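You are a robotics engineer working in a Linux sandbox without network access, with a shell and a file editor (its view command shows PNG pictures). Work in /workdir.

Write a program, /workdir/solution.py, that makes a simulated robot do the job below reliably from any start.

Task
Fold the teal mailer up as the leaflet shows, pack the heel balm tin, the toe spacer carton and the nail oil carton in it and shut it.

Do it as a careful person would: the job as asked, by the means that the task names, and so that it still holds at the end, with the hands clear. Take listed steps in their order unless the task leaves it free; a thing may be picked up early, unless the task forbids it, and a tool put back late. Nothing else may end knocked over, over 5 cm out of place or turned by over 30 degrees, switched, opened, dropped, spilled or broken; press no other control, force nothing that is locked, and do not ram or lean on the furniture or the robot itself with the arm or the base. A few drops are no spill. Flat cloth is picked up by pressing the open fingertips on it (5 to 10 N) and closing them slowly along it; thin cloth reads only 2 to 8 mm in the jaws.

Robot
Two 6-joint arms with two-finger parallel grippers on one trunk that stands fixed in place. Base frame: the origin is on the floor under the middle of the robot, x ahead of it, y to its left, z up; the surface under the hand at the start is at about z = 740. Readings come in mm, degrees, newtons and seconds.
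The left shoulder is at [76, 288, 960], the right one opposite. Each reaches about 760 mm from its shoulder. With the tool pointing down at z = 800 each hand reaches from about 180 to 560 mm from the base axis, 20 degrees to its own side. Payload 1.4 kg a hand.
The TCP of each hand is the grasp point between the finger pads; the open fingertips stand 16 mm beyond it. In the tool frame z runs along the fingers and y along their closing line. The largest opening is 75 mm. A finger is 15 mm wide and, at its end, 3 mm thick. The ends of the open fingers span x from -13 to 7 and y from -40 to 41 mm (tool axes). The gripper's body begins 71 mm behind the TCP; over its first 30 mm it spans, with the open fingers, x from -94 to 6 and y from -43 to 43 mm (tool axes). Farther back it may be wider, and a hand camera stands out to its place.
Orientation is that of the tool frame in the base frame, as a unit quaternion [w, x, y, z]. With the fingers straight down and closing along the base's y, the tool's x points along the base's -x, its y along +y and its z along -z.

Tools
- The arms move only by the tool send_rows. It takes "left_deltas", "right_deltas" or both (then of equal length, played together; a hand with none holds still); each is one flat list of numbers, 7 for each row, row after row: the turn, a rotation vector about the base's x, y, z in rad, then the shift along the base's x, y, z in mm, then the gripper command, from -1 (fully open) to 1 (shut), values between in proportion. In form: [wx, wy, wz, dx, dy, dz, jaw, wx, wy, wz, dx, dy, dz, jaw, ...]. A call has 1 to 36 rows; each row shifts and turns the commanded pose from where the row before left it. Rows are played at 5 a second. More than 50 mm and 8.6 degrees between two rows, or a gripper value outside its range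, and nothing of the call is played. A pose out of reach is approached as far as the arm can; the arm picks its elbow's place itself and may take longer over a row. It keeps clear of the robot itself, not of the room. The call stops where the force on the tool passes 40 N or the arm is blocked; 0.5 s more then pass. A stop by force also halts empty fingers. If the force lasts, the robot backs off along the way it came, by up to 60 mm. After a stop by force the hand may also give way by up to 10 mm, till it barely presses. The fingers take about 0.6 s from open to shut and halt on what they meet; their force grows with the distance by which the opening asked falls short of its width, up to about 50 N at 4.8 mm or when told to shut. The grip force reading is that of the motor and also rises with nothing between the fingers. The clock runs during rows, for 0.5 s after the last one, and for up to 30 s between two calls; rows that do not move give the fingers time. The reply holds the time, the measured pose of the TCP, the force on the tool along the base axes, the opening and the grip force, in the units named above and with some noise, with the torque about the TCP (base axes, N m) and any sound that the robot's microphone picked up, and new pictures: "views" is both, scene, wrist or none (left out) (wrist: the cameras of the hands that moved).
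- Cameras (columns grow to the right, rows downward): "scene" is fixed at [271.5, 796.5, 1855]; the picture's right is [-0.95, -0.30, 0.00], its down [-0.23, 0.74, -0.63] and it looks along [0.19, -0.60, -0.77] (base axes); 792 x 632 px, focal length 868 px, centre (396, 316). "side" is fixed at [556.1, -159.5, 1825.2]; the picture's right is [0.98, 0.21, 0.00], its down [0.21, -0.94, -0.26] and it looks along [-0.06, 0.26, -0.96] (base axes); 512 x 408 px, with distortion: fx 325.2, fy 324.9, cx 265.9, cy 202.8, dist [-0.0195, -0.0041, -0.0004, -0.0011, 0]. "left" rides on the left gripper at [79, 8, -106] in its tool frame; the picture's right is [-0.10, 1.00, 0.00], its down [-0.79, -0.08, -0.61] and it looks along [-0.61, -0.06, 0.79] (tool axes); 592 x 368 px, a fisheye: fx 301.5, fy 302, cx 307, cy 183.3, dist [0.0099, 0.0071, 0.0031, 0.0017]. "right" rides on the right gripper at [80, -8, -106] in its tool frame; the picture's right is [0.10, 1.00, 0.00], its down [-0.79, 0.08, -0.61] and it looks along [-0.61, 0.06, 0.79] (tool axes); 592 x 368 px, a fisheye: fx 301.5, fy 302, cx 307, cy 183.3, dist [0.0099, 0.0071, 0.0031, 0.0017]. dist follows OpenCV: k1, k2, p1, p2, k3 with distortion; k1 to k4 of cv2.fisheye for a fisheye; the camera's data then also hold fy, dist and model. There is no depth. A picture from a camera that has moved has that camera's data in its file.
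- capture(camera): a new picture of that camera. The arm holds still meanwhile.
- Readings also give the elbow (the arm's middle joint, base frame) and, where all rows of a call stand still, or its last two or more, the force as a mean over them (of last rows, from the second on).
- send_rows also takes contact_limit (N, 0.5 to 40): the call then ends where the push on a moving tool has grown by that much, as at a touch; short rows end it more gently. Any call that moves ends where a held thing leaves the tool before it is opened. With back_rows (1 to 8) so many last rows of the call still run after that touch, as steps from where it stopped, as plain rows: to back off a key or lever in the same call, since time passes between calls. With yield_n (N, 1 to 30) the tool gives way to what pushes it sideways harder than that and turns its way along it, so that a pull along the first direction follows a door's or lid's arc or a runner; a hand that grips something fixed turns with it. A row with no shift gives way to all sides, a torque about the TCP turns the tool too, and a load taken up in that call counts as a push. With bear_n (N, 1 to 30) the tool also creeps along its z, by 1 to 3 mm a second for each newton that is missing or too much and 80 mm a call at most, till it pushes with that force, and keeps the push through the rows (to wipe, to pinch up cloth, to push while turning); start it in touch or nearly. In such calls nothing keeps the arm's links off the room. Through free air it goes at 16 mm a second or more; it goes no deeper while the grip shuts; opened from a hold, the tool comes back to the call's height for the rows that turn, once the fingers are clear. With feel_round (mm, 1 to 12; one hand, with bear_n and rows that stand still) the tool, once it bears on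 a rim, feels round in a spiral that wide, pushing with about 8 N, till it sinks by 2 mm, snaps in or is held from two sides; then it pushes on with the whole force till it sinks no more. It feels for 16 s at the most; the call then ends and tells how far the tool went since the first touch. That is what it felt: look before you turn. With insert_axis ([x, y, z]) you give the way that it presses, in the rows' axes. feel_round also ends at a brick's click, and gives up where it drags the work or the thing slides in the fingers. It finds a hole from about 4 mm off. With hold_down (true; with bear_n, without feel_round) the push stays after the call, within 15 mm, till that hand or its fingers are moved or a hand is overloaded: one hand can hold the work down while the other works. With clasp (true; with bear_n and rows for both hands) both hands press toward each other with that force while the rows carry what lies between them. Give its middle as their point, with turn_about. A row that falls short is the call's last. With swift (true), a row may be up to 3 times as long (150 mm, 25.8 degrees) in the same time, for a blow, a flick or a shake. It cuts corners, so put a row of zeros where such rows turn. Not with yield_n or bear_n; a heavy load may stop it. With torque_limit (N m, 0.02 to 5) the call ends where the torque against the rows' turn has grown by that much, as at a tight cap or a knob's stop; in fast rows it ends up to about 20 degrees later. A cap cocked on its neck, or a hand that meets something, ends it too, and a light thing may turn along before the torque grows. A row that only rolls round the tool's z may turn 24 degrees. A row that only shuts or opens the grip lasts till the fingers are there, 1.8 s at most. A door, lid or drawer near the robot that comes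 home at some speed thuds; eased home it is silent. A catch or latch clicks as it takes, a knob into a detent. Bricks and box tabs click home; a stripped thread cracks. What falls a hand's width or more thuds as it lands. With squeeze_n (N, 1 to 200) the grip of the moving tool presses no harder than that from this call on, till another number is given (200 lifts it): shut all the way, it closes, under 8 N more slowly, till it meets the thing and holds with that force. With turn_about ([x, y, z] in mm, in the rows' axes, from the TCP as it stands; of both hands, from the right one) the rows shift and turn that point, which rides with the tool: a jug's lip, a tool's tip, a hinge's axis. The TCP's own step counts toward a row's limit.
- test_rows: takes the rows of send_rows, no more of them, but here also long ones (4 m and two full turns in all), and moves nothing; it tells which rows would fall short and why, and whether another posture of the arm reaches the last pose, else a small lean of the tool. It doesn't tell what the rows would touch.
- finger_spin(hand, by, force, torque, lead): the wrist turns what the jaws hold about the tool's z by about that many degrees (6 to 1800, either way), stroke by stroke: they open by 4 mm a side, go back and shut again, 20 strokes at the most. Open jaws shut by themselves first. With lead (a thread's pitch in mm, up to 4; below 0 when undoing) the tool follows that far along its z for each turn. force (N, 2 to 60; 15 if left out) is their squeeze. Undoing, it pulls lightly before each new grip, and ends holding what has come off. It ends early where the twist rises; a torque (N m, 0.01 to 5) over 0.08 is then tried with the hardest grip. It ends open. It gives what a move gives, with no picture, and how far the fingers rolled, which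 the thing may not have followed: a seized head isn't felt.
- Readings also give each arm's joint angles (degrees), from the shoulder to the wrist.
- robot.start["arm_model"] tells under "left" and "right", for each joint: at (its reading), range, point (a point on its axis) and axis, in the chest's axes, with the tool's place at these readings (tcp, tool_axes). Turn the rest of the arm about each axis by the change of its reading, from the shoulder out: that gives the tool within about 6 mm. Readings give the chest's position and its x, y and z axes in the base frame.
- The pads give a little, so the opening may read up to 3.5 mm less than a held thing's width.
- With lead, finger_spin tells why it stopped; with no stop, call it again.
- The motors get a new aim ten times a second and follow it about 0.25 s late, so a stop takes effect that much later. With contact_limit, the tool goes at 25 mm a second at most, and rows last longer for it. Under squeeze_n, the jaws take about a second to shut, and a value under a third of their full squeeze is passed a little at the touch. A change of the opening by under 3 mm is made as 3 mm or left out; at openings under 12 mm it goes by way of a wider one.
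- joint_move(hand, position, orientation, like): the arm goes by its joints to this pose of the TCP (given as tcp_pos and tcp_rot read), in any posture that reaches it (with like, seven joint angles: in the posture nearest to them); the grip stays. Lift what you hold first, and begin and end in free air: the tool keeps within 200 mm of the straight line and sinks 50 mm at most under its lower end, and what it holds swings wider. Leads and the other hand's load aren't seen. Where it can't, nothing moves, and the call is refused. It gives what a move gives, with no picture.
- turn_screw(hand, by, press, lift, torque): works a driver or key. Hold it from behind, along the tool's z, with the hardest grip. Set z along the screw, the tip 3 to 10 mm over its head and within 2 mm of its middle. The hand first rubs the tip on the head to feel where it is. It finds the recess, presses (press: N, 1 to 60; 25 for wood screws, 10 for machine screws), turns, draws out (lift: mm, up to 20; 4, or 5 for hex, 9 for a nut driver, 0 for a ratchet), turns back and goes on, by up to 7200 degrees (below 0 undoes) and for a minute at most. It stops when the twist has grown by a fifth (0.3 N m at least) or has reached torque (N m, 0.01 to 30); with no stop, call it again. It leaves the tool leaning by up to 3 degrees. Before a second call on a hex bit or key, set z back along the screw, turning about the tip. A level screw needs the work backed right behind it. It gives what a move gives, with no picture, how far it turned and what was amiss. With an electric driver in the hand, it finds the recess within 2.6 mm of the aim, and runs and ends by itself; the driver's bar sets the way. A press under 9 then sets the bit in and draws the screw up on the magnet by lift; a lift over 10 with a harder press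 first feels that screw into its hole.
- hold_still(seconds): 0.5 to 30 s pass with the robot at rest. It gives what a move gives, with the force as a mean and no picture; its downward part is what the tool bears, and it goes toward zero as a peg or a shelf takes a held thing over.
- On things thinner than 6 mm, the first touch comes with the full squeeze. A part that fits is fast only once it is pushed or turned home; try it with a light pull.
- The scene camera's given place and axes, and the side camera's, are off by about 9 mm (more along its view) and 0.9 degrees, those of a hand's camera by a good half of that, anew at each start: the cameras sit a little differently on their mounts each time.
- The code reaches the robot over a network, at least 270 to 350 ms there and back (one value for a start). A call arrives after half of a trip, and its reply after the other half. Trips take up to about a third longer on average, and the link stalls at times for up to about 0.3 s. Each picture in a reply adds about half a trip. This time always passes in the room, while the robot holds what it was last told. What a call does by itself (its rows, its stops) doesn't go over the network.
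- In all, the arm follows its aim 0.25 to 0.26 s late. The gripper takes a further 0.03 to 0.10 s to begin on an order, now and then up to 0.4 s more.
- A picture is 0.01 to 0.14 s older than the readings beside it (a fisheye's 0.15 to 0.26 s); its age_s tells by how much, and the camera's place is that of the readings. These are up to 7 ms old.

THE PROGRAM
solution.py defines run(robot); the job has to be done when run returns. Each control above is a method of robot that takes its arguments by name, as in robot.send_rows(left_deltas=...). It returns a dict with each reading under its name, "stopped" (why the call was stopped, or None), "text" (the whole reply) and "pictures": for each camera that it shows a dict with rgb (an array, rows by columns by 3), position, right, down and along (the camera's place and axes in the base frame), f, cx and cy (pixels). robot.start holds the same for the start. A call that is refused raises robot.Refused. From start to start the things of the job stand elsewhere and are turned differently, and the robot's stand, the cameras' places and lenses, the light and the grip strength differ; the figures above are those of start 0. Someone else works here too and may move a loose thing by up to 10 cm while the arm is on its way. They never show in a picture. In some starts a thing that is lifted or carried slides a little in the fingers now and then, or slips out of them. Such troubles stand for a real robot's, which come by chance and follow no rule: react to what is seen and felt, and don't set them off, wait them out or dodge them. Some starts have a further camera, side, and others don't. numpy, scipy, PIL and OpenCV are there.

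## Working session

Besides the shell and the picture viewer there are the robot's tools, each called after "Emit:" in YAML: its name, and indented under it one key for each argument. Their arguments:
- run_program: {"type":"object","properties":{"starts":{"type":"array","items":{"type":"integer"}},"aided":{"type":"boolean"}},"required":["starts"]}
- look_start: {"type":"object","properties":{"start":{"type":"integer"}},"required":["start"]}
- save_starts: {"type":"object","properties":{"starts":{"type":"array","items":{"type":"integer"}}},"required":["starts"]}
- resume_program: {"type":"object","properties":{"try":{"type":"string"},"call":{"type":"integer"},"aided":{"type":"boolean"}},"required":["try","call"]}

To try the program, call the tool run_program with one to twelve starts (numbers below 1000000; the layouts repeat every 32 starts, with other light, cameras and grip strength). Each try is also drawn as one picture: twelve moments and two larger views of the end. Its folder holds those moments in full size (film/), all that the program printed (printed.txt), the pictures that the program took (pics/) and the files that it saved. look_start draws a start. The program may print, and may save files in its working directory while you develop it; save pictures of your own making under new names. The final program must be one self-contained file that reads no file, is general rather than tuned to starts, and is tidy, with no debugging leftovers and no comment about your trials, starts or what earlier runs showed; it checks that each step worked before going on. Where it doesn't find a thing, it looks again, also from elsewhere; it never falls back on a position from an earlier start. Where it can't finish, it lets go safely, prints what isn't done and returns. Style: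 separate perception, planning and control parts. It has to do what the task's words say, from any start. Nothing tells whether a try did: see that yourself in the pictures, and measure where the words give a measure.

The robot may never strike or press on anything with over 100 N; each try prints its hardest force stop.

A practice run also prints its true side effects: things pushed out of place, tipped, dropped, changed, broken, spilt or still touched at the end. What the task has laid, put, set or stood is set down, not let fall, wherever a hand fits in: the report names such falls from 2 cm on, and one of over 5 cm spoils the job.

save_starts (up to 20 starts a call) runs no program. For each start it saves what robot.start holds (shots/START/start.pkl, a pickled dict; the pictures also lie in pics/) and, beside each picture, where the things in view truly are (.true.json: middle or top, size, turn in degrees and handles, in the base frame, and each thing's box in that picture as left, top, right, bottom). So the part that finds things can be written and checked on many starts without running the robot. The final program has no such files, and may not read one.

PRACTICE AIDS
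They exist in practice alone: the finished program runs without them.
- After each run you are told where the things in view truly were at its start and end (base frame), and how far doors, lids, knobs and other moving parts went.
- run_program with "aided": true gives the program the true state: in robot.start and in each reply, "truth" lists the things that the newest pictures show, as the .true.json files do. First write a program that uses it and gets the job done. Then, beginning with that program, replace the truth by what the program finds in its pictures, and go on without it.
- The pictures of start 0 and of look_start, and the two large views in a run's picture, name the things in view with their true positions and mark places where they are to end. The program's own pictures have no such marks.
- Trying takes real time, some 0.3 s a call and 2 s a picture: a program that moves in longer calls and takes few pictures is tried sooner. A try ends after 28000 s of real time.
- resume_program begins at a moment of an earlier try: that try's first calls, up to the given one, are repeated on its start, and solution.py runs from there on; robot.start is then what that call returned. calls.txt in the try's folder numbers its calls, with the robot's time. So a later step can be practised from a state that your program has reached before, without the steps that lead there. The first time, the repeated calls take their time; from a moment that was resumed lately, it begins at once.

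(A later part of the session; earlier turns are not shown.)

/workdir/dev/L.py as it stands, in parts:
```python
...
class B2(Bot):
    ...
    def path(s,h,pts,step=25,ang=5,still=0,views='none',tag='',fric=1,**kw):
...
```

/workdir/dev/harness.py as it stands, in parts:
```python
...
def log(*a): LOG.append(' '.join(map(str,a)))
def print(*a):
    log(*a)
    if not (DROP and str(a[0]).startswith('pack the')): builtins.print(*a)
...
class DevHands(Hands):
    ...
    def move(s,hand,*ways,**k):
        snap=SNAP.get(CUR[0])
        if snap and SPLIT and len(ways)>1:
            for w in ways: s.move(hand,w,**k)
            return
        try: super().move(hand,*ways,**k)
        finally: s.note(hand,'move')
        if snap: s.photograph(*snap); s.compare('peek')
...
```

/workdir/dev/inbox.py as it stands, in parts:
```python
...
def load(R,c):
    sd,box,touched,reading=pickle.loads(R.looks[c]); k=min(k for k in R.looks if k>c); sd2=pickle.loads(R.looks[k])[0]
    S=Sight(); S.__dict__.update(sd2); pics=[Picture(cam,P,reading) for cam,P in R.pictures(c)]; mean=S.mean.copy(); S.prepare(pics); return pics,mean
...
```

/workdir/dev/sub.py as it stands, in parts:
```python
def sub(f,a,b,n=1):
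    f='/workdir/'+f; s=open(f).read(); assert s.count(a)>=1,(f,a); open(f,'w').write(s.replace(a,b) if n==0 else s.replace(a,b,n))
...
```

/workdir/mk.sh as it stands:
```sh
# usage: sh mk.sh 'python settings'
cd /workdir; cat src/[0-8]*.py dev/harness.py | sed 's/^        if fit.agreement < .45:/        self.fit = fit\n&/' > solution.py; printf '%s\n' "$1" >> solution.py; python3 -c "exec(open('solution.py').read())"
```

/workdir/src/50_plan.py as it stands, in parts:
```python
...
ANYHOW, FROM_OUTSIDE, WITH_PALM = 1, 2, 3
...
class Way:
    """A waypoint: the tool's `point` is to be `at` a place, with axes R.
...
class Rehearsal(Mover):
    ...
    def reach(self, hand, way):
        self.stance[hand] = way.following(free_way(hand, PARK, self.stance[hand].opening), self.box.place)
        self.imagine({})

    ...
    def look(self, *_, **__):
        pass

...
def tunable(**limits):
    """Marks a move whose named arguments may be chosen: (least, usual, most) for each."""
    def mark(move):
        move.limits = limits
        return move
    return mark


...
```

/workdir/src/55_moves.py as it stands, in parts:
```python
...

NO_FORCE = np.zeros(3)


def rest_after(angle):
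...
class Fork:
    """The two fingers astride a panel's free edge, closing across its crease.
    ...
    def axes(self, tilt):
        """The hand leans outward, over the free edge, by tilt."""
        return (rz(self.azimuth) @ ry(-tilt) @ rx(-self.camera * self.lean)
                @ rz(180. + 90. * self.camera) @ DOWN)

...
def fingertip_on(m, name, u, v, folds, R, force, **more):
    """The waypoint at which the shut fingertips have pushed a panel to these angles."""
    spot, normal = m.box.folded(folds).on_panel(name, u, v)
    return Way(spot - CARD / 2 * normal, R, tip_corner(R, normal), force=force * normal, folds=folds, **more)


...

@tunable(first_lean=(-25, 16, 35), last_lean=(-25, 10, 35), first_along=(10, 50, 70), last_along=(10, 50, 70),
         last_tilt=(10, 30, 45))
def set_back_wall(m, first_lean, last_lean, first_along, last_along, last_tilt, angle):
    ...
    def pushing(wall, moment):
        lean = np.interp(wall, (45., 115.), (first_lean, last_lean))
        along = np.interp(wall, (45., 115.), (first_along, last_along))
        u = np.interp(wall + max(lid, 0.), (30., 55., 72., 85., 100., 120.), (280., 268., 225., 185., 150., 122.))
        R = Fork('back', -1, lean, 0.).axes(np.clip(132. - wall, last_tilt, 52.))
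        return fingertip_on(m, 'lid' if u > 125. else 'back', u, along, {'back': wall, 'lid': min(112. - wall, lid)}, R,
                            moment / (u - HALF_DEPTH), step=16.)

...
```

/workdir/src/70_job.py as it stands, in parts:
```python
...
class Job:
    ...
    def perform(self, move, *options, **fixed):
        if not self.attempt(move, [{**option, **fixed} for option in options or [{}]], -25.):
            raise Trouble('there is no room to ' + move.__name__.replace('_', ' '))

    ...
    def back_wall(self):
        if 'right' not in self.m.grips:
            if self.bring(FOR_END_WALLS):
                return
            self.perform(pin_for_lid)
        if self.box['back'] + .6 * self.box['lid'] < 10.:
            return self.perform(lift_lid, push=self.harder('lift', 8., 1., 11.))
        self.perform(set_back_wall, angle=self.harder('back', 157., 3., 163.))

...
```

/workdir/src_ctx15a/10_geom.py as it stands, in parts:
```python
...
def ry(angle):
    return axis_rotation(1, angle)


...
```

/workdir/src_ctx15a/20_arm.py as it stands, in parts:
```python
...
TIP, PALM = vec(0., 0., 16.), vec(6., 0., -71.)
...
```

```bash
cd /workdir && sed -n '/^class Rehearsal/,$p' src/50_plan.py; sed -n '/^def free_route/,/^def [a-z]/p' src/50_plan.py | head -5; grep -n "^def \|^class \|^[A-Z_, ]* = " src/50_plan.py src/40_sight.py src/42_sight2.py | cut -c1-150
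```

```text
class Rehearsal(Mover):
    """Goes through a move in thought and tells how much room it leaves."""

    def __init__(self, start):
        super().__init__(start.box.folded({}), dict(start.stance), list(start.blocks))
        self.grips, self.load, self.offsets, self.samples = dict(start.grips), start.load, start.offsets, []

    def note(self, places, angles, moving=None, track=None):
        sample, n = {'places': places, 'angles': angles}, len(places)
        for hand, way in self.stance.items():
            touch = np.zeros((n, len(PANELS)), int)
            for name, how in way.touch.items():
                touch[:, INDEX[name]] = how
            if hand == moving:
                sample[hand] = track.p, track.R, track.opening, track.point, track.force, touch
            else:
                standing = way.tcp(), way.R, way.opening, way.point, way.force
                sample[hand] = *(np.array([part] * n, float) for part in standing), touch
        self.samples.append(sample)

    def reach(self, hand, way):
        self.stance[hand] = way.following(free_way(hand, PARK, self.stance[hand].opening), self.box.place)
        self.imagine({})

    def move(self, hand, *ways, **_):
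        for way in ways:
            track, before = self.advance(hand, way, coarse=True)
            self.note(track.between(before.place, self.box.place),
                      track.between(before.angles, self.box.angles), hand, track)

    def park(self, hand):
        self.stance[hand] = free_way(hand, PARK, self.stance[hand].opening)

    def imagine(self, folds):
        """Also asks for room with the creases at these angles."""
        self.note(self.box.place[None].copy(), self.box.folded(folds).angles[None])

    def look(self, *_, **__):
        pass

    def look_at(self, _):
        pass

    def measured(self, hand):
        return self.here(hand)[0]

    def width(self, _, expected):
        return expected

    def push_home(self, *_, **__):
        pass

    def check_home(self, *_):
        pass

    def until_clicks(self, _, attempts):
        return attempts[:1]

    def check_grip(self, *_, **__):
        pass

    def margins(self):
        """For each pose: the room of each arm (limits, four kinds of gap), then between the arms."""
        places, angles = (np.concatenate([s[key] for s in self.samples]) for key in ('places', 'angles'))
        frames = panel_frames(angles)
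        columns, commanded = [], []
        for hand in SIDE:
            p, R, opening, point, force, touch = map(np.concatenate, zip(*(s[hand] for s in self.samples)))
            q, margin = inverse(hand, p, R)
            balls = arm_balls(hand, q, opening) + (p - forward(hand, q)[4])[:, None]
            room = room_around(balls, places, frames, self.blocks, touch)
            asked = q - self.offsets[hand]
            hard = np.linalg.norm(force, axis=1) > 5.
            if hard.any():
                asked[hard] += wind_up(hand, q[hard], point[hard], force[hard])
            commanded.append(arm_balls(hand, asked, opening))
            room[:, -1] = gap_to_trunk(commanded[-1]).min(1)
            margin = np.minimum(margin, np.minimum(asked - JOINT_LOW, JOINT_HIGH - asked).min(1))
            columns += [2. * margin[:, None], room]
        return np.hstack(columns + [gap_between_arms(*commanded)[:, None]])


def tunable(**limits):
    """Marks a move whose named arguments may be chosen: (least, usual, most) for each."""
    def mark(move):
        move.limits = limits
        return move
    return mark


def rate(start, move, choice):
    """A smooth measure of the room that a move leaves, and the least room."""
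    rehearsal = Rehearsal(start)
    move(rehearsal, **choice)
    margins = rehearsal.margins()
    least = margins.min()
    return least - 4. * np.log(np.exp((least - margins) / 4.).sum(1).mean()), least


def tune(start, move, options, enough=10., trials=160):
    """The arguments for a move, near to those of one of the options, that leave room; and that room."""
    random = np.random.default_rng(0)
    names = list(move.limits)
    low, usual, high = np.array([move.limits[name] for name in names], float).reshape(-1, 3).T
    rated = []
    for option in options:
        choice = {**dict(zip(names, usual)), **option}
        rated.append((*rate(start, move, choice), choice))
        if rated[-1][1] >= enough:
            return choice, rated[-1][1]
    best = None
    for score, least, choice in sorted(rated, key=lambda r: -r[0])[:3]:
        values = first = vec(*(choice[name] for name in names))
        spread = 0.08
        for _ in range(trials if names else 0):
            change = random.normal(0., spread, len(names)) * (high - low)
            if random.random() < .2:
                change = (first - values) * random.random()
            varied = np.clip(values + change * (random.random(len(names)) < 0.4), low, high)
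            trial = {**choice, **dict(zip(names, varied))}
            new_score, new_least = rate(start, move, trial)
            new_score -= 8. * (((varied - first) / (high - low)) ** 2).sum()
            spread = np.clip(spread * (1.3 if new_score > score else 0.96), 0.02, 0.2)
            if new_score > score:
                score, least, choice, values = new_score, new_least, trial, varied
            if least >= enough:
                return choice, least
        if best is None or least > best[1]:
            best = choice, least
    return best


def free_route(start, hand, q_from, q_to, opening, bulk):
    """Postures by which an arm gets through free air from one posture to another."""
    other = start.stance[OTHER[hand]]
    other_balls = arm_balls(OTHER[hand], inverse(OTHER[hand], other.tcp(), other.R)[0][None],
                            vec(other.opening))
    R, p = panel_frames(start.box.angles)

    def room(q):
        n = len(q)
        balls = arm_balls(hand, q, np.full(n, opening))
        frames = np.broadcast_to(R, (n,) + R.shape), np.broadcast_to(p, (n,) + p.shape)
        around = room_around(balls, np.tile(start.box.place, (n, 1)), frames, start.blocks)
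        tips = balls[:, FROM_TIP < 1.]
        turn, origin = frame_of(start.box.place)
        beside = np.hypot(*offsets_from_panels((tips - origin) @ turn, frames)).min((1, 2)) - bulk
        return np.c_[around, tips[..., 2].min(1) - TABLE_Z - bulk, beside, gap_between_arms(balls, other_balls)].min(1)

    def is_free(i, j):
        share = np.linspace(0., 1., int(cost[i, j] / 15.) + 2)
        need = np.minimum(own[i] - 4. + .1 * share * cost[i, j], own[j] - 4. + .1 * (1. - share) * cost[i, j])
        return (room(nodes[i] + share[:, None] * (nodes[j] - nodes[i])) >= np.minimum(need, asked)).all()

    random = np.random.default_rng(0)
    for asked in (25., 12., 4., 2., -8.):
        nodes = np.vstack([q_from, q_to, postures_around(hand, q_from, q_to, random)])
        own, tcp = room(nodes), forward(hand, nodes)[4]
        cost = np.linalg.norm(tcp[:, None] - tcp, axis=2) + 3. * np.abs(nodes[:, None] - nodes).max(2) + 30.
        unfit, checked = np.nonzero(own[2:] < min(asked, own[:2].min() + 10.))[0] + 2, set()
        cost[unfit] = cost[:, unfit] = np.inf
        while route := shortest_route(cost):
            for i, j in set(zip(route, route[1:])) - checked:
                checked.add((i, j))
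                if not is_free(i, j):
                    cost[i, j] = cost[j, i] = np.inf
                    break
            else:
                return nodes[route]
    raise Trouble(f'the {hand} arm finds no free way')


def postures_around(hand, q_from, q_to, random):
    """Postures that may serve as stages on an arm's way."""
    postures = [PARK]
    for q in (q_from, q_to, (q_from + q_to) / 2):
        *_, tcp, axes = forward(hand, q)
        home = unit(shoulder(hand) - tcp)
        shifts = [60 * Z, 120 * Z, 190 * Z, -60 * axes[:, 2], -120 * axes[:, 2],
                  50 * home + 20 * Z, 100 * home + 50 * Z]
        shifts += list(random.normal(0., 70., (14, 3)) + 70 * Z)
        lifted, margin = inverse(hand, tcp + np.array(shifts), np.tile(axes, (len(shifts), 1, 1)))
        postures += list(lifted[margin > 3.]) + [q - vec(0., rise, 0., 0., 0., 0.) for rise in (8., 18.)]
        postures += [(q + PARK) / 2 + random.normal(0., 10., 6) for _ in range(4)]
    return np.clip(postures, JOINT_LOW + 2., JOINT_HIGH - 2.)


def shortest_route(cost):
    """Cheapest chain of nodes from node 0 to node 1, or None."""
    total, came_from = cost[0].copy(), np.zeros(len(cost), int)
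    total[0] = 0.
    for _ in range(4):
        via = total[:, None] + cost
        better = via.min(0) < total
        came_from[better], total[better] = via.argmin(0)[better], via.min(0)[better]
    if not np.isfinite(total[1]):
        return None
    route = [1]
    while route[-1]:
        route.append(int(came_from[route[-1]]))
    return route[::-1]


def free_route(start, hand, q_from, q_to, opening, bulk):
    """Postures by which an arm gets through free air from one posture to another."""
    other = start.stance[OTHER[hand]]
    other_balls = arm_balls(OTHER[hand], inverse(OTHER[hand], other.tcp(), other.R)[0][None],
                            vec(other.opening))
src/50_plan.py:5:PARK = vec(-25, 5, 90, 82, 65, -30)
src/50_plan.py:6:ANYHOW, FROM_OUTSIDE, WITH_PALM = 1, 2, 3
src/50_plan.py:9:class Trouble(Exception):
src/50_plan.py:13:class Way:
src/50_plan.py:22:    KEPT = ('at', 'R', 'point', 'opening', 'shut', 'force', 'touch')
src/50_plan.py:48:def free_way(hand, q, opening):
src/50_plan.py:53:class Track:
src/50_plan.py:74:class Block:
src/50_plan.py:87:class Item(Block):
src/50_plan.py:100:def room_around(balls, places, frames, blocks, touch=None):
src/50_plan.py:124:class Mover:
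src/50_plan.py:147:class Rehearsal(Mover):
src/50_plan.py:229:def tunable(**limits):
src/50_plan.py:237:def rate(start, move, choice):
src/50_plan.py:246:def tune(start, move, options, enough=10., trials=160):
src/50_plan.py:279:def free_route(start, hand, q_from, q_to, opening, bulk):
src/50_plan.py:319:def postures_around(hand, q_from, q_to, random):
src/50_plan.py:334:def shortest_route(cost):
src/40_sight.py:7:MOUNT = {'scene': slice(0, 6), 'left': slice(6, 12), 'right': slice(12, 18)}
src/40_sight.py:8:OFFSET = {'left': slice(18, 24), 'right': slice(24, 30)}
src/40_sight.py:9:PLAY = {'left': slice(30, 36), 'right': slice(36, 42)}
src/40_sight.py:10:PLACE, ANGLES = slice(42, 45), slice(45, 45 + len(PANELS))
src/40_sight.py:11:OUTLINE, CUT, FOLD = range(3)
src/40_sight.py:14:class Picture:
src/40_sight.py:19:        U, _, V = np.linalg.svd(np.c_[data['right'], data['down'], data['along']])
src/40_sight.py:90:def tool_pose(reading, hand):
src/40_sight.py:94:def joint_offsets(states, hand):
src/40_sight.py:98:def ramp(value, low, high):
src/40_sight.py:102:def tealness(shades):
src/40_sight.py:107:def border_samples(spacing=5.):
src/40_sight.py:121:EDGE_PANEL, EDGE_POINT, EDGE_NORMAL, EDGE_CREASE = border_samples()
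src/40_sight.py:124:def placed_frames(states):
src/40_sight.py:132:def first_panel(frames, eye, points):
src/40_sight.py:144:class Edges:
src/40_sight.py:210:class Fit:
src/40_sight.py:262:def root_of(covariance):
src/42_sight2.py:3:def fingertips_in(picture, predicted):
src/42_sight2.py:20:MISHAPS = [(('front',), [(-18,), (18,)]),
src/42_sight2.py:27:class Sight:
src/42_sight2.py:50:        H = 100. * (pixels[1:] - pixels[0]).T
```

```bash
cd /workdir && sed -n 14,105p src/40_sight.py; sed -n 20,133p src/42_sight2.py; sed -n 74,86p src/50_plan.py; cat dev/runlib.py
```

```text
class Picture:
    """A picture, white-balanced, with the lens and the given pose of its camera."""

    def __init__(self, camera, data, reading):
        self.camera = camera
        U, _, V = np.linalg.svd(np.c_[data['right'], data['down'], data['along']])
        self.R, self.p = U @ V, vec(*data['position'])
        self.focal = vec(data['f'], data.get('fy', data['f']))
        self.centre = vec(data['cx'], data['cy']) - .5
        self.fisheye = data['dist'] if data.get('model') == 'fisheye' else None
        self.joints = {hand: inverse(hand, *tool_pose(reading, hand))[0] for hand in SIDE}
        self.openings = {hand: reading[hand + '_width'] for hand in SIDE}
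        rgb = cv2.GaussianBlur(data['rgb'].astype('f'), (0, 0), .7)
        high, low = rgb.max(2), rgb.min(2)
        grey = (low > 70.) & (high < 250.) & (low > .74 * high)
        if grey.sum() > 1000:
            white = np.median(rgb[grey] / rgb[grey].mean(1, keepdims=True), 0)
            rgb /= white
        self.rgb = rgb
        red, green, blue = np.moveaxis(rgb, 2, 0)
        self.shades = np.dstack([(green + blue) / 2 - red, (green + blue) / 2, np.abs(green - blue)])
        self.hidden = np.zeros(rgb.shape[:2], 'f')

    def pose(self, states):
        """The camera's true axes and place according to (a stack of) states."""
        R, p = self.R, self.p
        if self.camera in SIDE:
            q = self.joints[self.camera]
            *_, p_read, R_read = forward(self.camera, q)
            *_, p_true, R_true = forward(self.camera, q + joint_offsets(states, self.camera))
            turn = R_true @ R_read.T
            R, p = turn @ R, p_true + turn @ (p - p_read)
        error = states[..., MOUNT[self.camera]]
        return (R @ rx(error[..., 3]) @ ry(error[..., 4]) @ rz(error[..., 5]),
                p + apply(R, error[..., :3]))

    def project(self, states, points):
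        """Column and row of points (..., n, 3) of the robot's frame."""
        R, p = self.pose(states)
        seen = (points - p[..., None, :]) @ R
        if self.fisheye is None:
            return seen[..., :2] / np.maximum(seen[..., 2:], 1.) * self.focal + self.centre
        off_axis = np.linalg.norm(seen[..., :2], axis=-1, keepdims=True) + 1e-9
        angle = np.arctan2(off_axis, seen[..., 2:])
        bent = angle * np.polyval([*self.fisheye[::-1], 1.], angle ** 2)
        return seen[..., :2] * bent / off_axis * self.focal + self.centre

    def sample(self, image, pixels, outside=0.):
        return cv2.remap(image, pixels.astype('f'), None, cv2.INTER_LINEAR,
                         borderMode=cv2.BORDER_CONSTANT, borderValue=outside)

    def mask_robot(self, state):
        """Marks the pixels in which the arms may be."""
        hidden = np.zeros(self.hidden.shape, np.uint8)
        for hand, q in self.joints.items():
            balls = arm_balls(hand, (q + joint_offsets(state, hand))[None], vec(self.openings[hand]))[0]
            keep = IS_HAND | (hand != self.camera)
            R, p = self.pose(state)
            distances = np.linalg.norm(balls - p, axis=1)
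            keep &= (balls - p) @ R[:, 2] > .3 * distances
            radii = self.focal[0] * (RADII + 2.) / distances + 2.
            for centre, radius in zip(self.project(state, balls)[keep], radii[keep]):
                cv2.circle(hidden, (int(centre[0] + .5), int(centre[1] + .5)), int(radius + .5), 1, -1)
        self.hidden = cv2.morphologyEx(hidden, cv2.MORPH_CLOSE, np.ones((9, 9), np.uint8)).astype('f')

    def behind_mailer(self, state, height):
        """The pixels in which the mailer hides whatever is lower than some height."""
        R, p = placed_frames(state)
        points = apply(R[EDGE_PANEL], EDGE_POINT) + p[EDGE_PANEL]
        pixels = np.clip(self.project(state, points), -2000., 2000.).astype(np.int32)
        high, mask = points[:, 2] > TABLE_Z + height, np.zeros(self.hidden.shape, np.uint8)
        for panel in np.unique(EDGE_PANEL[high]):
            cv2.fillPoly(mask, [pixels[high & (EDGE_PANEL == panel)]], 1)
        return mask


def tool_pose(reading, hand):
    return vec(*reading[hand + '_tcp_pos']), from_quaternion(reading[hand + '_tcp_rot'])


def joint_offsets(states, hand):
    return states[..., OFFSET[hand]] + states[..., PLAY[hand]]


def ramp(value, low, high):
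    return np.clip((value - low) / (high - low), 0., 1.)


def tealness(shades):
    chroma, brightness, hue_off = np.moveaxis(shades, -1, 0)
    return ramp((chroma - .7 * hue_off) / (brightness + 8.), .15, .35)

MISHAPS = [(('front',), [(-18,), (18,)]),
           (('back', 'lid', 'tuck'),
            [(0, 0, 0), (-12, 22, 0), (-25, 50, -20), (-45, 55, -20), (0, 80, 0), (8, -20, 0)]),
           *(([f'{flank} outer', f'{flank} top', f'{flank} inner'], [(0, 40, -40), (-20, 20, 20), (20, -20, -20)])
             for flank in SIDE)]


class Sight:
    """Keeps an estimate of the cameras, the arms' offsets and the mailer up to date (a Kalman filter)."""

    def __init__(self):
        self.doubt = np.zeros(ANGLES.stop)
        self.doubt[MOUNT['scene']] = 5., 5., 9., .7, .7, .7
        for hand in SIDE:
            self.doubt[MOUNT[hand]] = 3., 3., 5.5, .4, .4, .4
            self.doubt[OFFSET[hand]] = 1., 1.3, 1.7, 2.5, 2.5, 3.
            self.doubt[PLAY[hand]] = .25, .35, .35, .45, .45, .45
        self.mean, self.covariance = np.zeros(ANGLES.stop), np.diag(self.doubt ** 2)
        self.joints = None

    def calibrate_mount(self, picture):
        """Takes the place of the open fingertips in a hand's picture into account."""
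        hand = picture.camera
        states = self.mean + np.vstack([np.zeros(len(self.mean)), .01 * np.eye(len(self.mean))])
        *_, p, R = forward(hand, picture.joints[hand] + joint_offsets(states, hand))
        tips = p[:, None] + np.array([(6.5, 39.2, 13.7), (6.5, -39.2, 13.7)]) @ transposed(R)
        pixels = picture.project(states, tips).reshape(len(states), 4)
        found = fingertips_in(picture, pixels[0].reshape(2, 2))
        if found is None:
            return
        H = 100. * (pixels[1:] - pixels[0]).T
        gain = self.covariance @ H.T @ np.linalg.inv(H @ self.covariance @ H.T + .8 * np.eye(4))
        self.mean += gain @ (found.ravel() - pixels[0])
        self.covariance -= gain @ H @ self.covariance

    def prepare(self, pictures):
        """Moves on to the time of new pictures; the passing offsets of an arm change with its posture."""
        kept, joints = np.where(self.doubt > 0., .999, 1.), pictures[0].joints
        for hand in self.joints or ():
            kept[PLAY[hand]] = np.exp(-np.abs(joints[hand] - self.joints[hand]).max() / 15.)
        self.mean, self.joints = self.mean * kept, joints
        self.covariance = self.covariance * np.outer(kept, kept) + np.diag((1. - kept ** 2) * self.doubt ** 2)
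        for picture in pictures:
            picture.mask_robot(self.mean)

    def fit_from(self, pictures, box, place_doubt, angle_doubts, handicap=0.):
        mean, covariance = self.mean.copy(), self.covariance.copy()
        mean[PLACE], mean[ANGLES] = box.place, box.angles
        covariance[PLACE, PLACE] += np.diag(vec(1., 1., .3) ** 2) * place_doubt ** 2
        covariance[ANGLES, ANGLES] += np.diag(np.r_[0., angle_doubts[1:]] ** 2)
        for name, angle in box.locked.items():
            i = ANGLES.start + INDEX[name]
            mean[i], covariance[i], covariance[:, i] = angle, 0., 0.
        fit = Fit(pictures, mean, root_of(covariance))
        fit.score -= handicap
        return fit

    def track(self, pictures, box, touched):
        """Finds the mailer from where it is expected; a fold that was just made may have failed."""
        before = self.mean[ANGLES]
        changed = np.abs(box.angles - before) > 4.
        doubts = np.where(changed, 9., np.where(before > 5., 3., 1.) * (1. if touched else .3))
        near = 7. if touched else 1.
        fits = [self.fit_from(pictures, box, near, doubts), self.fit_from(pictures, box, 25., doubts, 4.)]
        for i in np.nonzero(changed)[0]:
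            best = max(fits, key=lambda fit: fit.score)
            for angle in {before[i], (before[i] + box.angles[i]) / 2, box.angles[i] - 18., box.angles[i] + 18.}:
                guess = Mailer(best.state[PLACE], np.where(changed, best.state[ANGLES], box.angles), box.locked)
                guess.angles[i] = angle
                fits.append(self.fit_from(pictures, guess, near, doubts, 4.))
        return max(fits, key=lambda fit: fit.score)

    def rethink(self, pictures, box, fit):
        """Tries whether creases have given way that weren't meant to."""
        for names, changes in MISHAPS:
            if names[0] not in box.locked and self.mean[ANGLES][INDEX[names[0]]] + box[names[0]] > 20.:
                seen, doubts = Mailer(fit.state[PLACE], fit.state[ANGLES], box.locked), np.full(len(PANELS), 5.)
                doubts[[INDEX[name] for name in names]] = 12.
                guesses = [seen.folded({name: seen[name] + by for name, by in zip(names, change)})
                           for change in changes]
                fit = max(fit, *(self.fit_from(pictures, guess, 7., doubts, 6.) for guess in guesses),
                          key=lambda f: f.score)
        return fit

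    def search(self, pictures, box):
        """Finds the mailer wherever it is, turned any way."""
        R, p = panel_frames(box.angles)
        middle = (apply(R[EDGE_PANEL], EDGE_POINT) + p[EDGE_PANEL]).mean(0)
        doubts, fits = np.where(box.angles > 5., 6., .3), []
        for x, y in strongest_spots(pictures, self.mean, 'teal', middle[2], 200, 2):
            guesses = [box.moved(vec(x, y, yaw) - rz(yaw) @ (middle * (X + Y))) for yaw in range(-180, 180, 20)]
            rough = sorted((self.fit_from(pictures[:1], guess, 35., doubts) for guess in guesses),
                           key=lambda fit: -fit.score)
            fits += [self.fit_from(pictures, box.moved(fit.state[PLACE]), 20., doubts) for fit in rough[:3]]
        return max(fits, key=lambda fit: fit.score)

    def update(self, pictures, box, touched):
        """Brings the mailer's place and angles in line with new pictures; tells whether they show it."""
        first = self.joints is None
        self.prepare(pictures)
        fit = self.search(pictures, box) if first else self.track(pictures, box, touched)
        if fit.agreement < .9 and touched:
            fit = self.rethink(pictures, box, fit)
        if fit.agreement < .65:
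            found = self.search(pictures, box)
            again = self.track(pictures, box.moved(found.state[PLACE]), True)
            fit = max(fit, found, again, key=lambda f: f.score + 8. * (f is fit))
        if fit.agreement < .45:
            return False
        self.mean, self.covariance = fit.state, fit.covariance()
        box.place, box.angles = self.mean[PLACE].copy(), self.mean[ANGLES].copy()
        return True


class Block:
    """Something on the table that the hands and the mailer have to keep clear of."""

    def __init__(self, place, half, top):
        self.place, self.half, self.top = np.array(place, float), np.array(half, float), top

    def gap(self, points):
        turn, origin = frame_of(self.place)
        local = (points - origin) @ turn
        beside = np.maximum(np.abs(local[..., :2]) - self.half, 0.)
        return np.sqrt((beside ** 2).sum(-1) + np.maximum(local[..., 2] - self.top, 0.) ** 2)


import pickle,glob,json,cv2,numpy as np,os
def rundir(r): return sorted(glob.glob('/workdir/runs/'+(str(r).replace(':','_start') if ':' in str(r) else f'{int(r):03d}_*')))[0]
def load_log(r):
    """list of (call,name,args,reply,{camera:file})"""
    d=rundir(r); log=pickle.load(open(d+'/log.pkl','rb')); out=[]
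    files=sorted(glob.glob(d+'/pics/*.png')); first=os.path.basename(files[0])[:3]
    need=sum(len(e[4]) for e in log); files=files[len(files)-need:] if need else []
    for c,name,k,rep,cams in log:
        pics={}
        for cam in cams:
            f=next(f for f in files if f.endswith(cam+'.png')); files.remove(f); pics[cam]=f
        out.append((c,name,k,rep,pics))
    return out
def picture(f):
    P=json.load(open(f[:-4]+'.json')); P['rgb']=cv2.imread(f)[...,::-1].copy(); return P
```

```bash
cd /workdir && for r in 053_start3 068_start28 068_start33 069_start39; do echo == $r; [ -f runs/$r/trace.txt ] && grep -B3 -A12 '^pack the' runs/$r/trace.txt | grep -v '] look l\|board \[\|^#\|^ =\|^pack.*stopped' | cut -c1-120 | head -24; done; grep -n "left the tool" runs/070_start119/calls.txt | cut -c1-200
```

```text
== 053_start3
      ~247 move r at [-64 -195 11] short [6 -1 3] w 41.1
   TEXT 248 ['stopped in row 6 (right hand): the held thing left the tool; the commanded pose is now the measured one']
      ~248 move r at [-64 -186 76] short [0 0 0] w 31.5
      ~249 move r at [-68 -216 136] short [-0 0 -0] w 31.5
      ~250 travel r at [-87 -467 271] short [0 0 2] w 31.5
   [253] spot True toe  [331 -87 -92] top 25 q 0.37 true [339 -89 756] -93.0 tilt 0
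      ~254 travel r at [-71 -194 70] short [2 -0 2] w 71.7
   [255] look_at toe  [335 -84 -92] top 25 q 0.59 true [339 -89 756] -93.0 tilt 0
      ~256 move r at [-67 -191 10] short [4 2 2] w 71.4
      ~257 move r at [-67 -191 10] short [2 1 2] w 41.1
      ~258 move r at [-67 -191 70] short [1 0 -0] w 41.1
== 068_start28
   [254] look r 0.85 [406 96 6] err [-12 -4 -1]  
   TEXT 255 ['stopped in row 6 (right hand): the held thing left the tool; the commanded pose is now the measured one']
      ~255 move r at [-2 -52 33] short [0 0 0] w 10.8
      ~256 move r at [-2 -52 33] short [-0 0 0] w 26.0
      ~257 move r at [-28 -42 95] short [1 1 3] w 26.0
      ~258 travel r at [-102 -447 271] short [1 1 -0] w 26.0
   [261] spot True toe  [403 44 1] top 20 q 0.39 true [416 35 751] 15.0 tilt 0
   [264] spot True nail [418 -135 -69] top 26 q 0.47 true [437 -130 757] -69.0 tilt 0
== 068_start33
      ~307 travel r at [-11 -193 71] short [-0 0 8] w 59.4
   [308] look_at nail [405 -100 17] top 26 q 0.04 true [438 -179 757] 15.0 tilt 0
pack the nail oil carton: the nail oil carton is not where it was
      ~309 move r at [-11 -192 70] short [-0 1 7] w 71.6
      ~310 move r at [-41 -200 130] short [-1 -1 -5] w 71.6
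      ~311 travel r at [-105 -443 271] short [2 -2 -2] w 71.6
   [314] spot True nail [423 -182 14] top 26 q 0.46 true [438 -179 757] 15.0 tilt 0
      ~315 travel r at [-3 -275 71] short [0 -2 -0] w 59.4
   [316] look_at nail [428 -184 13] top 26 q 0.57 true [438 -179 757] 15.0 tilt 0
      ~317 move r at [3 -277 10] short [0 2 2] w 59.4
      ~318 move r at [3 -277 10] short [-1 6 2] w 29.5
--
      ~343 move r at [15 -346 70] short [0 2 0] w 48.6
   TEXT 344 ['heard: thud', 'stopped in row 10 (right hand): the held thing left the tool; the commanded pose is now the
      ~344 travel r at [-28 -101 147] short [0 0 0] w 25.6
      ~345 move r at [-28 -101 147] short [-0 0 0] w 37.4
      ~346 move r at [-53 -115 208] short [-0 0 1] w 37.4
      ~347 travel r at [-111 -441 271] short [2 -0 2] w 37.4
   [350] spot True heel [363 -105 -38] top 25 q 0.55 true [374 -103 757] 54.0 tilt 0
      ~351 travel r at [-49 -190 71] short [4 -1 2] w 74.5
   [352] look_at heel [363 -103 -38] top 25 q 0.57 true [374 -103 757] 54.0 tilt 0
      ~353 move r at [-50 -187 11] short [0 0 1] w 74.5
      ~354 move r at [-50 -187 11] short [-2 -1 1] w 49.0
== 069_start39
   [251] look_at nail [501 -358 -142] top 26 q 0.52 true [504 -356 757] -143.0 tilt 0
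      ~252 move r at [81 -434 11] short [-3 -3 -12] w 60.5
      ~253 move r at [81 -434 11] short [-2 -2 3] w 0.0
pack the nail oil carton: the right fingers stand 0 mm apart, not 24 to 35
      ~254 move r at [81 -434 11] short [-2 -1 3] w 0.0
      ~255 move r at [81 -434 11] short [-2 -2 2] w 26.0
      ~256 move r at [58 -454 70] short [-0 1 1] w 26.0
      ~257 travel r at [-87 -435 271] short [0 0 -0] w 26.0
   [260] spot True nail [493 -327 -160] top 26 q 0.37 true [496 -323 757] -160.0 tilt 0
      ~261 travel r at [70 -400 72] short [1 -0 1] w 60.1
   [262] look_at nail [495 -324 -159] top 26 q 0.54 true [496 -323 757] -160.0 tilt 0
      ~263 move r at [72 -398 11] short [3 -2 2] w 59.8
--
      ~281 move r at [6 -300 10] short [6 -1 2] w 48.8
   TEXT 282 ['stopped in row 6 (right hand): the held thing left the tool; the commanded pose is now the measured one']
      ~282 move r at [12 -295 78] short [0 0 0] w 20.9
      ~283 move r at [12 -295 78] short [-0 1 0] w 33.0
      ~284 move r at [-4 -321 137] short [0 2 -0] w 33.0
      ~285 travel r at [-87 -435 271] short [0 1 -2] w 33.0
   [288] spot True heel [422 -226 0] top 25 q 0.54 true [425 -225 757] -151.0 tilt 0
      ~289 travel r at [6 -298 70] short [2 -0 0] w 75.0
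   [290] look_at heel [424 -227 0] top 25 q 0.65 true [425 -225 757] -151.0 tilt 0
      ~291 move r at [8 -298 10] short [4 0 2] w 75.0
      ~292 move r at [8 -298 10] short [6 -2 2] w 48.6
```

```bash
cd /workdir && cat dev/angles.py | head -20; cat > dev/liftstat.py <<'P'
import glob,re,pickle,sys
def ang(log,a,b):
    out={}
    for c,name,k,rep,cams in log:
        if a<=c<=b:
            for t in rep.get('truth',[]):
                for key,s in (('teal mailer back wall','ba'),('teal mailer lid','li')):
                    if t['name']==key and 'now' in t: out[s]=round(t['now'])
    return out
for d in sorted(glob.glob('runs/06[4-9]*')+glob.glob('runs/07[1-9]*')):
    try: tr=open(d+'/trace.txt').read(); log=pickle.load(open(d+'/log.pkl','rb'))
    except Exception: continue
    res=[]
    for mv in re.finditer(r'= (lift_lid|set_back_wall).*?\[(\d+)\] look lr \S+ (?:moved\[.*?\] )?\[(.*?)\] err',tr,re.S):
        c=int(mv.group(2)); a=ang(log,c-2,c); res.append(f"{mv.group(1)[0]}:{a.get('ba')},{a.get('li')}")
        pl=mv.group(3)
    if res: print(d[5:],' '.join(res),end=' | ')
P
python3 dev/liftstat.py
```

```text
import sys,glob
exec(''.join(open(f).read() for f in sorted(glob.glob('/workdir/src/[0-8]*.py')))+open('/workdir/dev/harness.py').read())
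d=glob.glob('/workdir/runs/'+sys.argv[1].replace(':','_start'))[0]; L=pickle.load(open(d+'/log.pkl','rb')); DIG=1
for c in map(int,sys.argv[2:]):
    tr=sum((e[3].get('truth',[]) for e in L if c-3<e[0]<=c and e[4]),[])
    place,ang,T=truth_of(tr); builtins.print(c,T['teal mailer']['centre'],T['teal mailer'].get('tilt'),' '.join(f'{SHORT[n]}={a:.1f}' for n,a in ang.items() if abs(a)>.05), 'missing',[SHORT[n] for n in INDEX if n not in ang and n!='base'])
068_start19 l:17,None s:92,0 | 068_start24 l:17,None s:92,-2 | 068_start27 l:17,None s:92,0 | 068_start28 l:18,None s:92,0 | 068_start29 l:17,None s:95,0 | 068_start30 l:17,None s:96,-5 | 068_start31 l:17,None s:92,-3 | 068_start33 l:11,None l:18,None s:91,-1 | 068_start34 l:17,None s:92,-2 | 068_start35 l:17,None s:95,1 | 068_start36 l:17,None s:95,-1 | 068_start38 l:17,None s:93,-1 | 069_start32 l:11,None s:93,0 | 069_start37 l:18,None s:91,0 | 069_start39 l:17,None s:92,-2 | 069_start40 l:18,None s:92,-3 | 069_start41 l:11,None l:18,None s:92,0 | 069_start42 l:17,None s:93,-3 | 069_start43 l:18,None s:93,-2 | 069_start44 l:17,None s:92,-3 | 069_start45 l:17,0 s:94,0 | 069_start46 l:16,None s:93,-2 | 069_start47 l:17,None s:92,-2 | 069_start48 l:17,None s:93,-2 | 071_start61 l:17,None s:93,-2 | 071_start62 l:17,None s:93,-2 | 071_start63 l:17,None s:93,-3 | 071_start64 l:17,None s:92,0 | 071_start65 l:17,None s:93,-2 | 071_start66 l:18,None s:93,-2 | 071_start67 l:16,None s:92,-2 | 071_start68 l:4,None l:5,None s:29,86 s:60,74 s:95,24 | 
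```

```bash
cd /workdir && cat dev/sub.py && cp -r src src_ctx16a && python3 - <<'P'
import sys; sys.path.insert(0,'dev')
from sub import *
sub('src/55_moves.py','''@tunable(first_lean=(-25, 16, 35), last_lean''','''@tunable(lean=(-25, 16, 35), along=(10, 50, 70))
def prop_lid(m, lean, along):
    """Swings a bent lid up without sliding along it, so that the fingers will fit in behind the back wall."""
    R = Fork('back', -1, lean, 0.).axes(52.)

    def pushing(wall, force, clear=0.):
        way = fingertip_on(m, 'lid', 236., along, {'back': wall}, R, force, step=16.)
        way.at -= clear * (ry(-wall - m.box['lid']) @ Z)
        return way

    def outside(wall):
        return pushing(wall, 0., 22.).at + 85 * (ry(-min(wall + m.box['lid'], 35.)) @ X)

    m.reach('left', Way(outside(m.box['back']), R, TIP, 0., touch=dict.fromkeys(('tuck', 'lid'), WITH_PALM)))
    m.look('left')
    start = m.box['back']
    m.move('left', pushing(start, 0., 22.), *(pushing(wall, 2.) for wall in np.linspace(start, 100., 7)[1:]), still=1)
    m.move('left', pushing(70., 1.), pushing(40., 0.), pushing(35., 0., 22.), Way(outside(35.)))


@tunable(first_lean=(-25, 16, 35), last_lean''')
sub('src/55_moves.py','''        u = np.interp(wall + max(lid, 0.), (30., 55., 72., 85., 100., 120.), (280., 268., 225., 185., 150., 122.))
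''','''        u = np.interp(wall + max(lid, 0.), (30., 55., 72., 85., 100., 120.), (280., 268., 225., 185., 150., 122.))
        u = 118. if lid > BENT_LID else u
''')
sub('src/55_moves.py','''NO_FORCE = np.zeros(3)
''','''NO_FORCE = np.zeros(3)
BENT_LID = 12.
''')
sub('src/70_job.py','''        self.perform(set_back_wall, angle''','''        if self.box['back'] < 27. and self.box['lid'] > BENT_LID:
            return self.perform(prop_lid)
        self.perform(set_back_wall, angle''')
P
sh mk.sh "RESUME=('071_start68',97); STOP='fold in the left'; SNAP={'prop_lid':('scene',),'set_back_wall':('scene',)}; SPLIT=True"
```

```text
def sub(f,a,b,n=1):
    f='/workdir/'+f; s=open(f).read(); assert s.count(a)>=1,(f,a); open(f,'w').write(s.replace(a,b) if n==0 else s.replace(a,b,n))
def between(f,a,b,new):
    f='/workdir/'+f; s=open(f).read(); i=s.index(a); j=s.index(b,i) if b else len(s); open(f,'w').write(s[:i]+new+s[j:])
```

Emit:
resume_program:
  try: "071_start68"
  call: 97
  aided: true

```text
start 68: the program ran to its end; ended at 507 s after 179 calls; force stops 1, the hardest at 40 N; side effects: none; picture: runs/072_start68/film.png
truly, at the start (base frame, mm): teal mailer middle [448.0, 195.0, 741.0], turned -105.0 degrees; heel balm tin middle [447.0, -228.0, 756.0], turned -54.0 degrees; teal mailer inside top [452.0, 194.0, 743.0], turned -105.0 degrees; toe spacer carton middle [507.0, -174.0, 756.0], turned -49.0 degrees; nail oil carton middle [564.0, -125.0, 757.0], turned -44.0 degrees; teal mailer front wall middle [359.0, 220.0, 741.0], turned to 0.0 degrees (shut 90.0, open 0.0); teal mailer right front ear middle [326.0, 96.0, 741.0], turned to -0.0 degrees (shut 90.0, open 0.0); teal mailer right outer wall middle [413.0,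 65.0, 741.0], turned to 0.0 degrees (shut 90.0, open 0.0); teal mailer left front ear middle [393.0, 342.0, 741.0], turned to -0.0 degrees (shut 90.0, open 0.0); teal mailer right wall top middle [403.0, 31.0, 741.0], turned to 0.0 degrees (shut 90.0, open 0.0); teal mailer left outer wall middle [484.0, 325.0, 741.0], turned to 0.0 degrees (shut 90.0, open 0.0); teal mailer back wall middle [538.0, 170.0, 741.0], turned to -0.0 degrees (shut 90.0, open 0.0); teal mailer right inner wall middle [394.0, -2.0, 741.0], turned to 0.0 degrees (shut 90.0, open 0.0); teal mailer right back ear middle [503.0, 48.0, 741.0], turned to 0.0 degrees (shut 90.0, open 0.0); teal mailer left wall top middle [493.0, 359.0, 741.0], turned to 0.0 degrees (shut 90.0, open 0.0); teal mailer left back ear middle [570.0, 294.0, 741.0], turned to 0.0 degrees (shut 90.0, open 0.0)
truly, at the end (base frame, mm): teal mailer middle [429.0, 120.0, 741.0], turned -3.0 degrees; heel balm tin middle [451.0, -232.0, 756.0], turned -60.0 degrees; teal mailer inside top [429.0, 124.0, 743.0], turned -3.0 degrees; toe spacer carton middle [517.0, -185.0, 756.0], turned -54.0 degrees; nail oil carton middle [577.0, -141.0, 757.0], turned -49.0 degrees; teal mailer tuck flap middle [438.0, 275.0, 891.0], turned to 1.3 degrees (shut 90.0, open 0.0); teal mailer left lid wing middle [322.0, 264.0, 806.0], turned to 1.0 degrees (shut 90.0, open 0.0); teal mailer lid middle [437.0, 257.0, 805.0], turned to 73.0 degrees (shut 90.0, open 0.0); teal mailer left back ear middle [307.0, 219.0, 744.0], turned to 0.5 degrees (shut 90.0, open 0.0); teal mailer right lid wing middle [552.0, 250.0, 806.0], turned to 0.2 degrees (shut 90.0, open 0.0); teal mailer back wall middle [434.0, 213.0, 744.0], turned to 4.6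 degrees (shut 90.0, open 0.0); teal mailer left outer wall middle [294.0, 128.0, 742.0], turned to 0.4 degrees (shut 90.0, open 0.0); teal mailer left wall top middle [259.0, 130.0, 742.0], turned to -0.0 degrees (shut 90.0, open 0.0); teal mailer left inner wall middle [225.0, 132.0, 742.0], turned to -0.0 degrees (shut 90.0, open 0.0); teal mailer right back ear middle [561.0, 204.0, 744.0], turned to 0.1 degrees (shut 90.0, open 0.0); order board middle [514.0, -187.0, 744.0], turned -55.0 degrees
truly, parts that move: teal mailer front wall turns from 90 (shut) to 0 (open) degrees: 0 at the start, 0 to 148.5 on the way, 65 at the end; teal mailer right front ear turns from 90 (shut) to 0 (open) degrees: -0 at the start, -23.7 to -0 on the way, -7.4 at the end; teal mailer right outer wall turns from 90 (shut) to 0 (open) degrees: 0 at the start, 0 to 1.4 on the way, 0 at the end; teal mailer left front ear turns from 90 (shut) to 0 (open) degrees: -0 at the start, -23.8 to -0 on the way, -11.2 at the end; teal mailer right wall top turns from 90 (shut) to 0 (open) degrees: 0 at the start, 0 to 0.1 on the way, 0 at the end; teal mailer left outer wall turns from 90 (shut) to 0 (open) degrees: 0 at the start, -0.1 to 1.4 on the way, 0.4 at the end; teal mailer back wall turns from 90 (shut) to 0 (open) degrees: -0 at the start, -0.1 to 31.4 on the way, 4.6 at the end; teal mailer right inner wall turns from 90 (shut) to 0 (open) degrees: 0 at the start, 0 to 0 on the way, 0 at the end
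fold up the front wall: there is no room to set front wall
fold up the back wall: there is no room to prop lid
fold up the back wall: there is no room to prop lid
fold up the back wall: there is no room to prop lid
stopped
wall 01:34:40 01:43:05 calls 276 time 505.0 real 505
```

```bash
cd /workdir && grep -v '^      ~' runs/072_start68/trace.txt | cut -c1-150 | head -70
```

```text
   [100] look lr 0.95 [420 125 88] err [-10 17 2]  
# fold up the front wall @100 t=230 real=5
 = set_front_wall arms=-62@1/25 REFUSED lean=7 along=40 tilt=20 left camera=1 angle=150 
fold up the front wall: there is no room to set front wall
   [106] look lr 0.96 [421 125 88] err [-10 18 2] li=24(+3) 
# fold up the front wall @106 t=243 real=25
 = set_front_wall Rik=6@0/25 lean=5 along=45 tilt=20 left camera=1 angle=155 
   [110] look l 0.94 [421 125 88] err [-10 18 2] fr=59(-3) 
   [120] look lr 0.90 moved[7 3 0] [426 121 88] err [-9 26 2] ba=6(-13) li=23(+8) LFE=-11(-0) RBE=0(-7) TILT 6
# fold up the back wall @120 t=275 real=88
 = pin_for_lid Rbox=6@2/7 u=-19 v=29 lean_u=-40 lean_v=12 camera=88 
   [123] look r 0.90 [426 120 88] err [-9 24 2] fr=83(+4) ba=6(-13) li=23(+8) RFE=-11(-1) RBE=0(-6) TILT 6
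 = prop_lid Rbox=-1@16/28 lean=19 along=50 
   [129] look l 0.78 [426 120 88] err [-8 19 2] fr=57(+25) li=23(+7) RFE=-7(-1) RO=-0(-6) 
   [131] peek [426 120 88] err [-9 19 2]  
   [133] peek [426 120 88] err [-9 19 2] ba=14(+2) li=39(-9) 
   [135] peek [426 120 88] err [-9 19 2] ba=22(+12) li=50(-20) 
   [137] peek [426 120 88] err [-9 19 2] ba=31(+19) li=60(-30) 
   [139] peek [426 120 88] err [-9 19 2] li=80(-50) 
   [141] peek [426 120 88] err [-9 19 2] li=96(-66) 
   [143] peek [426 120 88] err [-9 19 2] ba=22(+78) li=107(-77) 
   [145] peek [426 120 88] err [-9 19 2] ba=10(+60) li=90(-60) 
   [147] peek [426 120 88] err [-9 19 2] ba=6(+34) li=54(-25) 
   [149] peek [426 120 88] err [-9 19 2] li=44(-14) 
   [151] peek [426 120 88] err [-9 19 2]  
   [155] look lr 0.94 [427 120 88] err [-8 16 2]  
# fold up the back wall @155 t=328 real=185
 = prop_lid Rbox=-11@16/28 lean=16 along=50 
   [159] look l 0.89 [427 120 88] err [-9 16 2]  
   [161] peek [427 120 88] err [-9 16 2]  
   [163] peek [427 120 88] err [-9 16 2] ba=12(+6) li=63(-15) 
   [165] peek [427 120 88] err [-9 16 2] li=79(-31) 
   [167] peek [427 120 88] err [-9 16 2] ba=16(+35) li=93(-45) 
   [169] peek [427 120 88] err [-9 16 2] ba=22(+46) li=103(-55) 
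   [171] peek [427 120 88] err [-9 16 2] ba=16(+68) li=107(-59) 
   [173] peek [427 120 88] err [-9 16 2] li=118(-71) 
   [175] peek [427 120 88] err [-9 16 2] ba=8(+62) li=96(-49) 
   [177] peek [427 121 88] err [-9 16 2] li=63(-15) 
   [179] peek [427 121 88] err [-9 16 2] li=55(-7) 
   [181] peek [427 121 88] err [-9 16 2]  
   [186] look lr 0.93 [427 121 88] err [-9 16 2]  
# fold up the back wall @186 t=366 real=263
 = prop_lid Rbox=-33@16/28 REFUSED lean=16 along=50 
fold up the back wall: there is no room to prop lid
   [192] look lr 0.97 [427 121 88] err [-7 15 2]  
# fold up the back wall @192 t=380 real=282
 = pin_for_lid Rbox=11@6/7 u=-21 v=27 lean_u=-38 lean_v=12 camera=80 
   [195] look r 0.97 [427 121 88] err [-7 16 2] fr=65(-1) 
 = prop_lid Rbox=-22@16/28 lean=16 along=50 
   [201] look l 0.91 [427 121 88] err [-7 16 2] fr=46(+16) 
   [203] peek [427 121 88] err [-7 16 2]  
   [205] peek [427 121 88] err [-7 16 2] ba=12(+8) li=73(-17) 
   [207] peek [427 121 88] err [-7 16 2] li=89(-33) 
   [209] peek [427 121 88] err [-8 16 2] ba=18(+34) li=100(-44) 
   [211] peek [427 121 88] err [-8 16 2] li=112(-55) 
   [213] peek [427 121 88] err [-8 16 2] li=116(-59) 
   [215] peek [427 121 88] err [-8 16 2] li=128(-71) 
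   [217] peek [427 121 88] err [-8 16 2] ba=6(+64) li=109(-53) 
   [219] peek [427 121 88] err [-8 16 2] ba=-0(+40) li=89(-33) 
   [221] peek [427 121 88] err [-8 16 2] li=76(-20) 
   [223] peek [427 121 88] err [-8 16 2] ba=4(+31) li=67(-11) 
   [228] look lr 0.94 [428 122 88] err [-8 16 2]  
# fold up the back wall @228 t=429 real=375
 = prop_lid Rbox=-24@15/28 lean=16 along=50 
   [232] look l 0.95 [428 122 88] err [-8 17 2]  
   [234] peek [428 122 88] err [-8 17 2]  
   [236] peek [428 122 88] err [-8 17 2] ba=11(+8) li=83(-15) 
   [238] peek [428 122 88] err [-8 17 2] li=98(-30) 
   [240] peek [428 122 88] err [-8 17 2] ba=16(+35) li=107(-39) 
   [242] peek [428 122 88] err [-8 17 2] li=118(-51) 
```

```bash
cd /workdir && for f in $(grep -l 'peek' runs/*/trace.txt); do n=$(awk '/= (set_back_wall|lift_lid)/{p=1} /^#/{p=0} p&&/peek/' $f | wc -l); [ $n -gt 0 ] && echo $f $n; done; f=$(for f in $(grep -l 'peek' runs/*/trace.txt | grep -v 072); do n=$(awk '/= (set_back_wall)/{p=1} /^#/{p=0} p&&/peek/' $f | wc -l); [ $n -gt 5 ] && echo $f; done | tail -1); echo $f; [ -n "$f" ] && awk '/= (set_back_wall|lift_lid)/{p=1} /^#/{p=0} p&&!/~/' $f | sed 's/\[[-0-9 ]*\] err \[[-0-9 ]*\]//' | cut -c1-90 | head -40
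```

```text
runs/051_start3/trace.txt 19
runs/055_start1/trace.txt 16
runs/056_start1/trace.txt 6
runs/057_start1/trace.txt 6
runs/057_start1/trace.txt
 = set_back_wall Lik=11@0/36 first_lean=18 last_lean=10 first_along=52 last_along=50 last_
   [66] look l 0.86   
   [68] peek  ba=139(+3) li=-14(-16) LBE=-8(+9) tu=-4(+5) 
   [70] peek  fr=59(-12) li=-1(-29) LBE=-11(+12) tu=-1(+2) 
   [73] peek  ba=148(+9) LBE=-25(+26) RBE=-25(+24) 
   [75] peek  ba=152(+5) LBE=-38(+39) RBE=-38(+37) 
   [77] peek  ba=158(-1) LBE=-60(+62) RBE=-60(+60) 
   [79] peek  ba=93(-7) LBE=-34(+12) RBE=-34(+12) 
   [83] look lr 0.91 moved[1 -14 2]   
```

```bash
cd /workdir && for f in runs/051_start3/trace.txt runs/055_start1/trace.txt; do awk '/= (set_back_wall|lift_lid)/{p=1} /^#/{p=0} p&&!/~/' $f | sed 's/\[[-0-9 ]*\] err \[[-0-9 ]*\]//' | cut -c1-90 | head -24; done; sh mk.sh "RESUME=('071_start62',74); FROM='fold up the back'; STOP='fold in the left'; SNAP={'set_back_wall':('scene',)}; SPLIT=True"
```

```text
 = set_back_wall Lbox=8@9/30 lean=9 along=51 stop_lean_u=-48 stop_lean_v=12 stop_camera=76
   [90] look r 0.88   
   [92] peek   
   [94] peek   
   [96] peek   
   [99] look l 0.83   
   [101] peek   
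   [103] peek  ba=52(-0) TILT 1
   [105] peek  ba=71(+1) li=2(+1) TILT 4
   [107] peek  ba=68(+14) TILT 19
   [109] peek  fr=84(-7) ba=91(+4) TILT 16
   [111] peek  ba=120(-6) TILT 15
   [113] peek  fr=91(-14) ba=136(+1) 
   [115] peek  fr=76(+1) ba=132(+5) 
   [118] peek  ba=142(+13) LBE=-9(+11) 
   [120] peek  ba=146(+9) LBE=-20(+22) 
   [122] peek  ba=149(+6) LBE=-28(+30) 
   [124] peek  LBE=-34(+36) 
   [126] peek  ba=127(+8) LBE=-15(+17) 
   [128] peek  ba=88(+17) RBE=-15(+16) 
   [130] peek   
   [132] peek   
   [136] look lr 0.91 moved[9 -22 1]   
stopped
 = set_back_wall Lik=11@0/28 first_lean=18 last_lean=10 first_along=52 last_along=50 last_
   [66] look l 0.84   
   [68] peek   
   [70] peek  ba=32(+3) li=5(-5) 
   [72] peek  ba=43(+7) li=8(-8) 
   [74] peek  ba=54(+8) 
   [76] peek  ba=67(+5) li=12(-13) 
   [78] peek  ba=82(+3) li=8(-8) 
   [80] peek  ba=101(-1) 
   [82] peek  ba=118(-6) li=4(-4) 
   [84] peek  ba=131(-6) li=-4(-9) 
   [86] peek  ba=138(+2) li=-12(-16) LBE=-6(+8) tu=-5(+5) 
   [88] peek  ba=149(+6) li=-25(-18) LBE=-34(+36) tu=-9(+9) 
   [90] peek  ba=158(-4) li=-33(-10) LBE=-70(+71) RBE=-70(+69) 
   TEXT 91 ['the right forearm leant on something, up to 14 N']
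   [92] peek  li=-30(+7) LBE=-66(+67) 
   TEXT 93 ['the right forearm leant on something, up to 14 N']
   [94] peek   
   TEXT 95 ['the right forearm leant on something, up to 14 N']
   [96] peek   
   TEXT 97 ['the right forearm leant on something, up to 14 N']
   [98] peek   
   TEXT 99 ['the right forearm leant on something, up to 15 N']
   TEXT 100 ['the right forearm leant on something, up to 16 N', 'stops so far: 1', 'stopp
```

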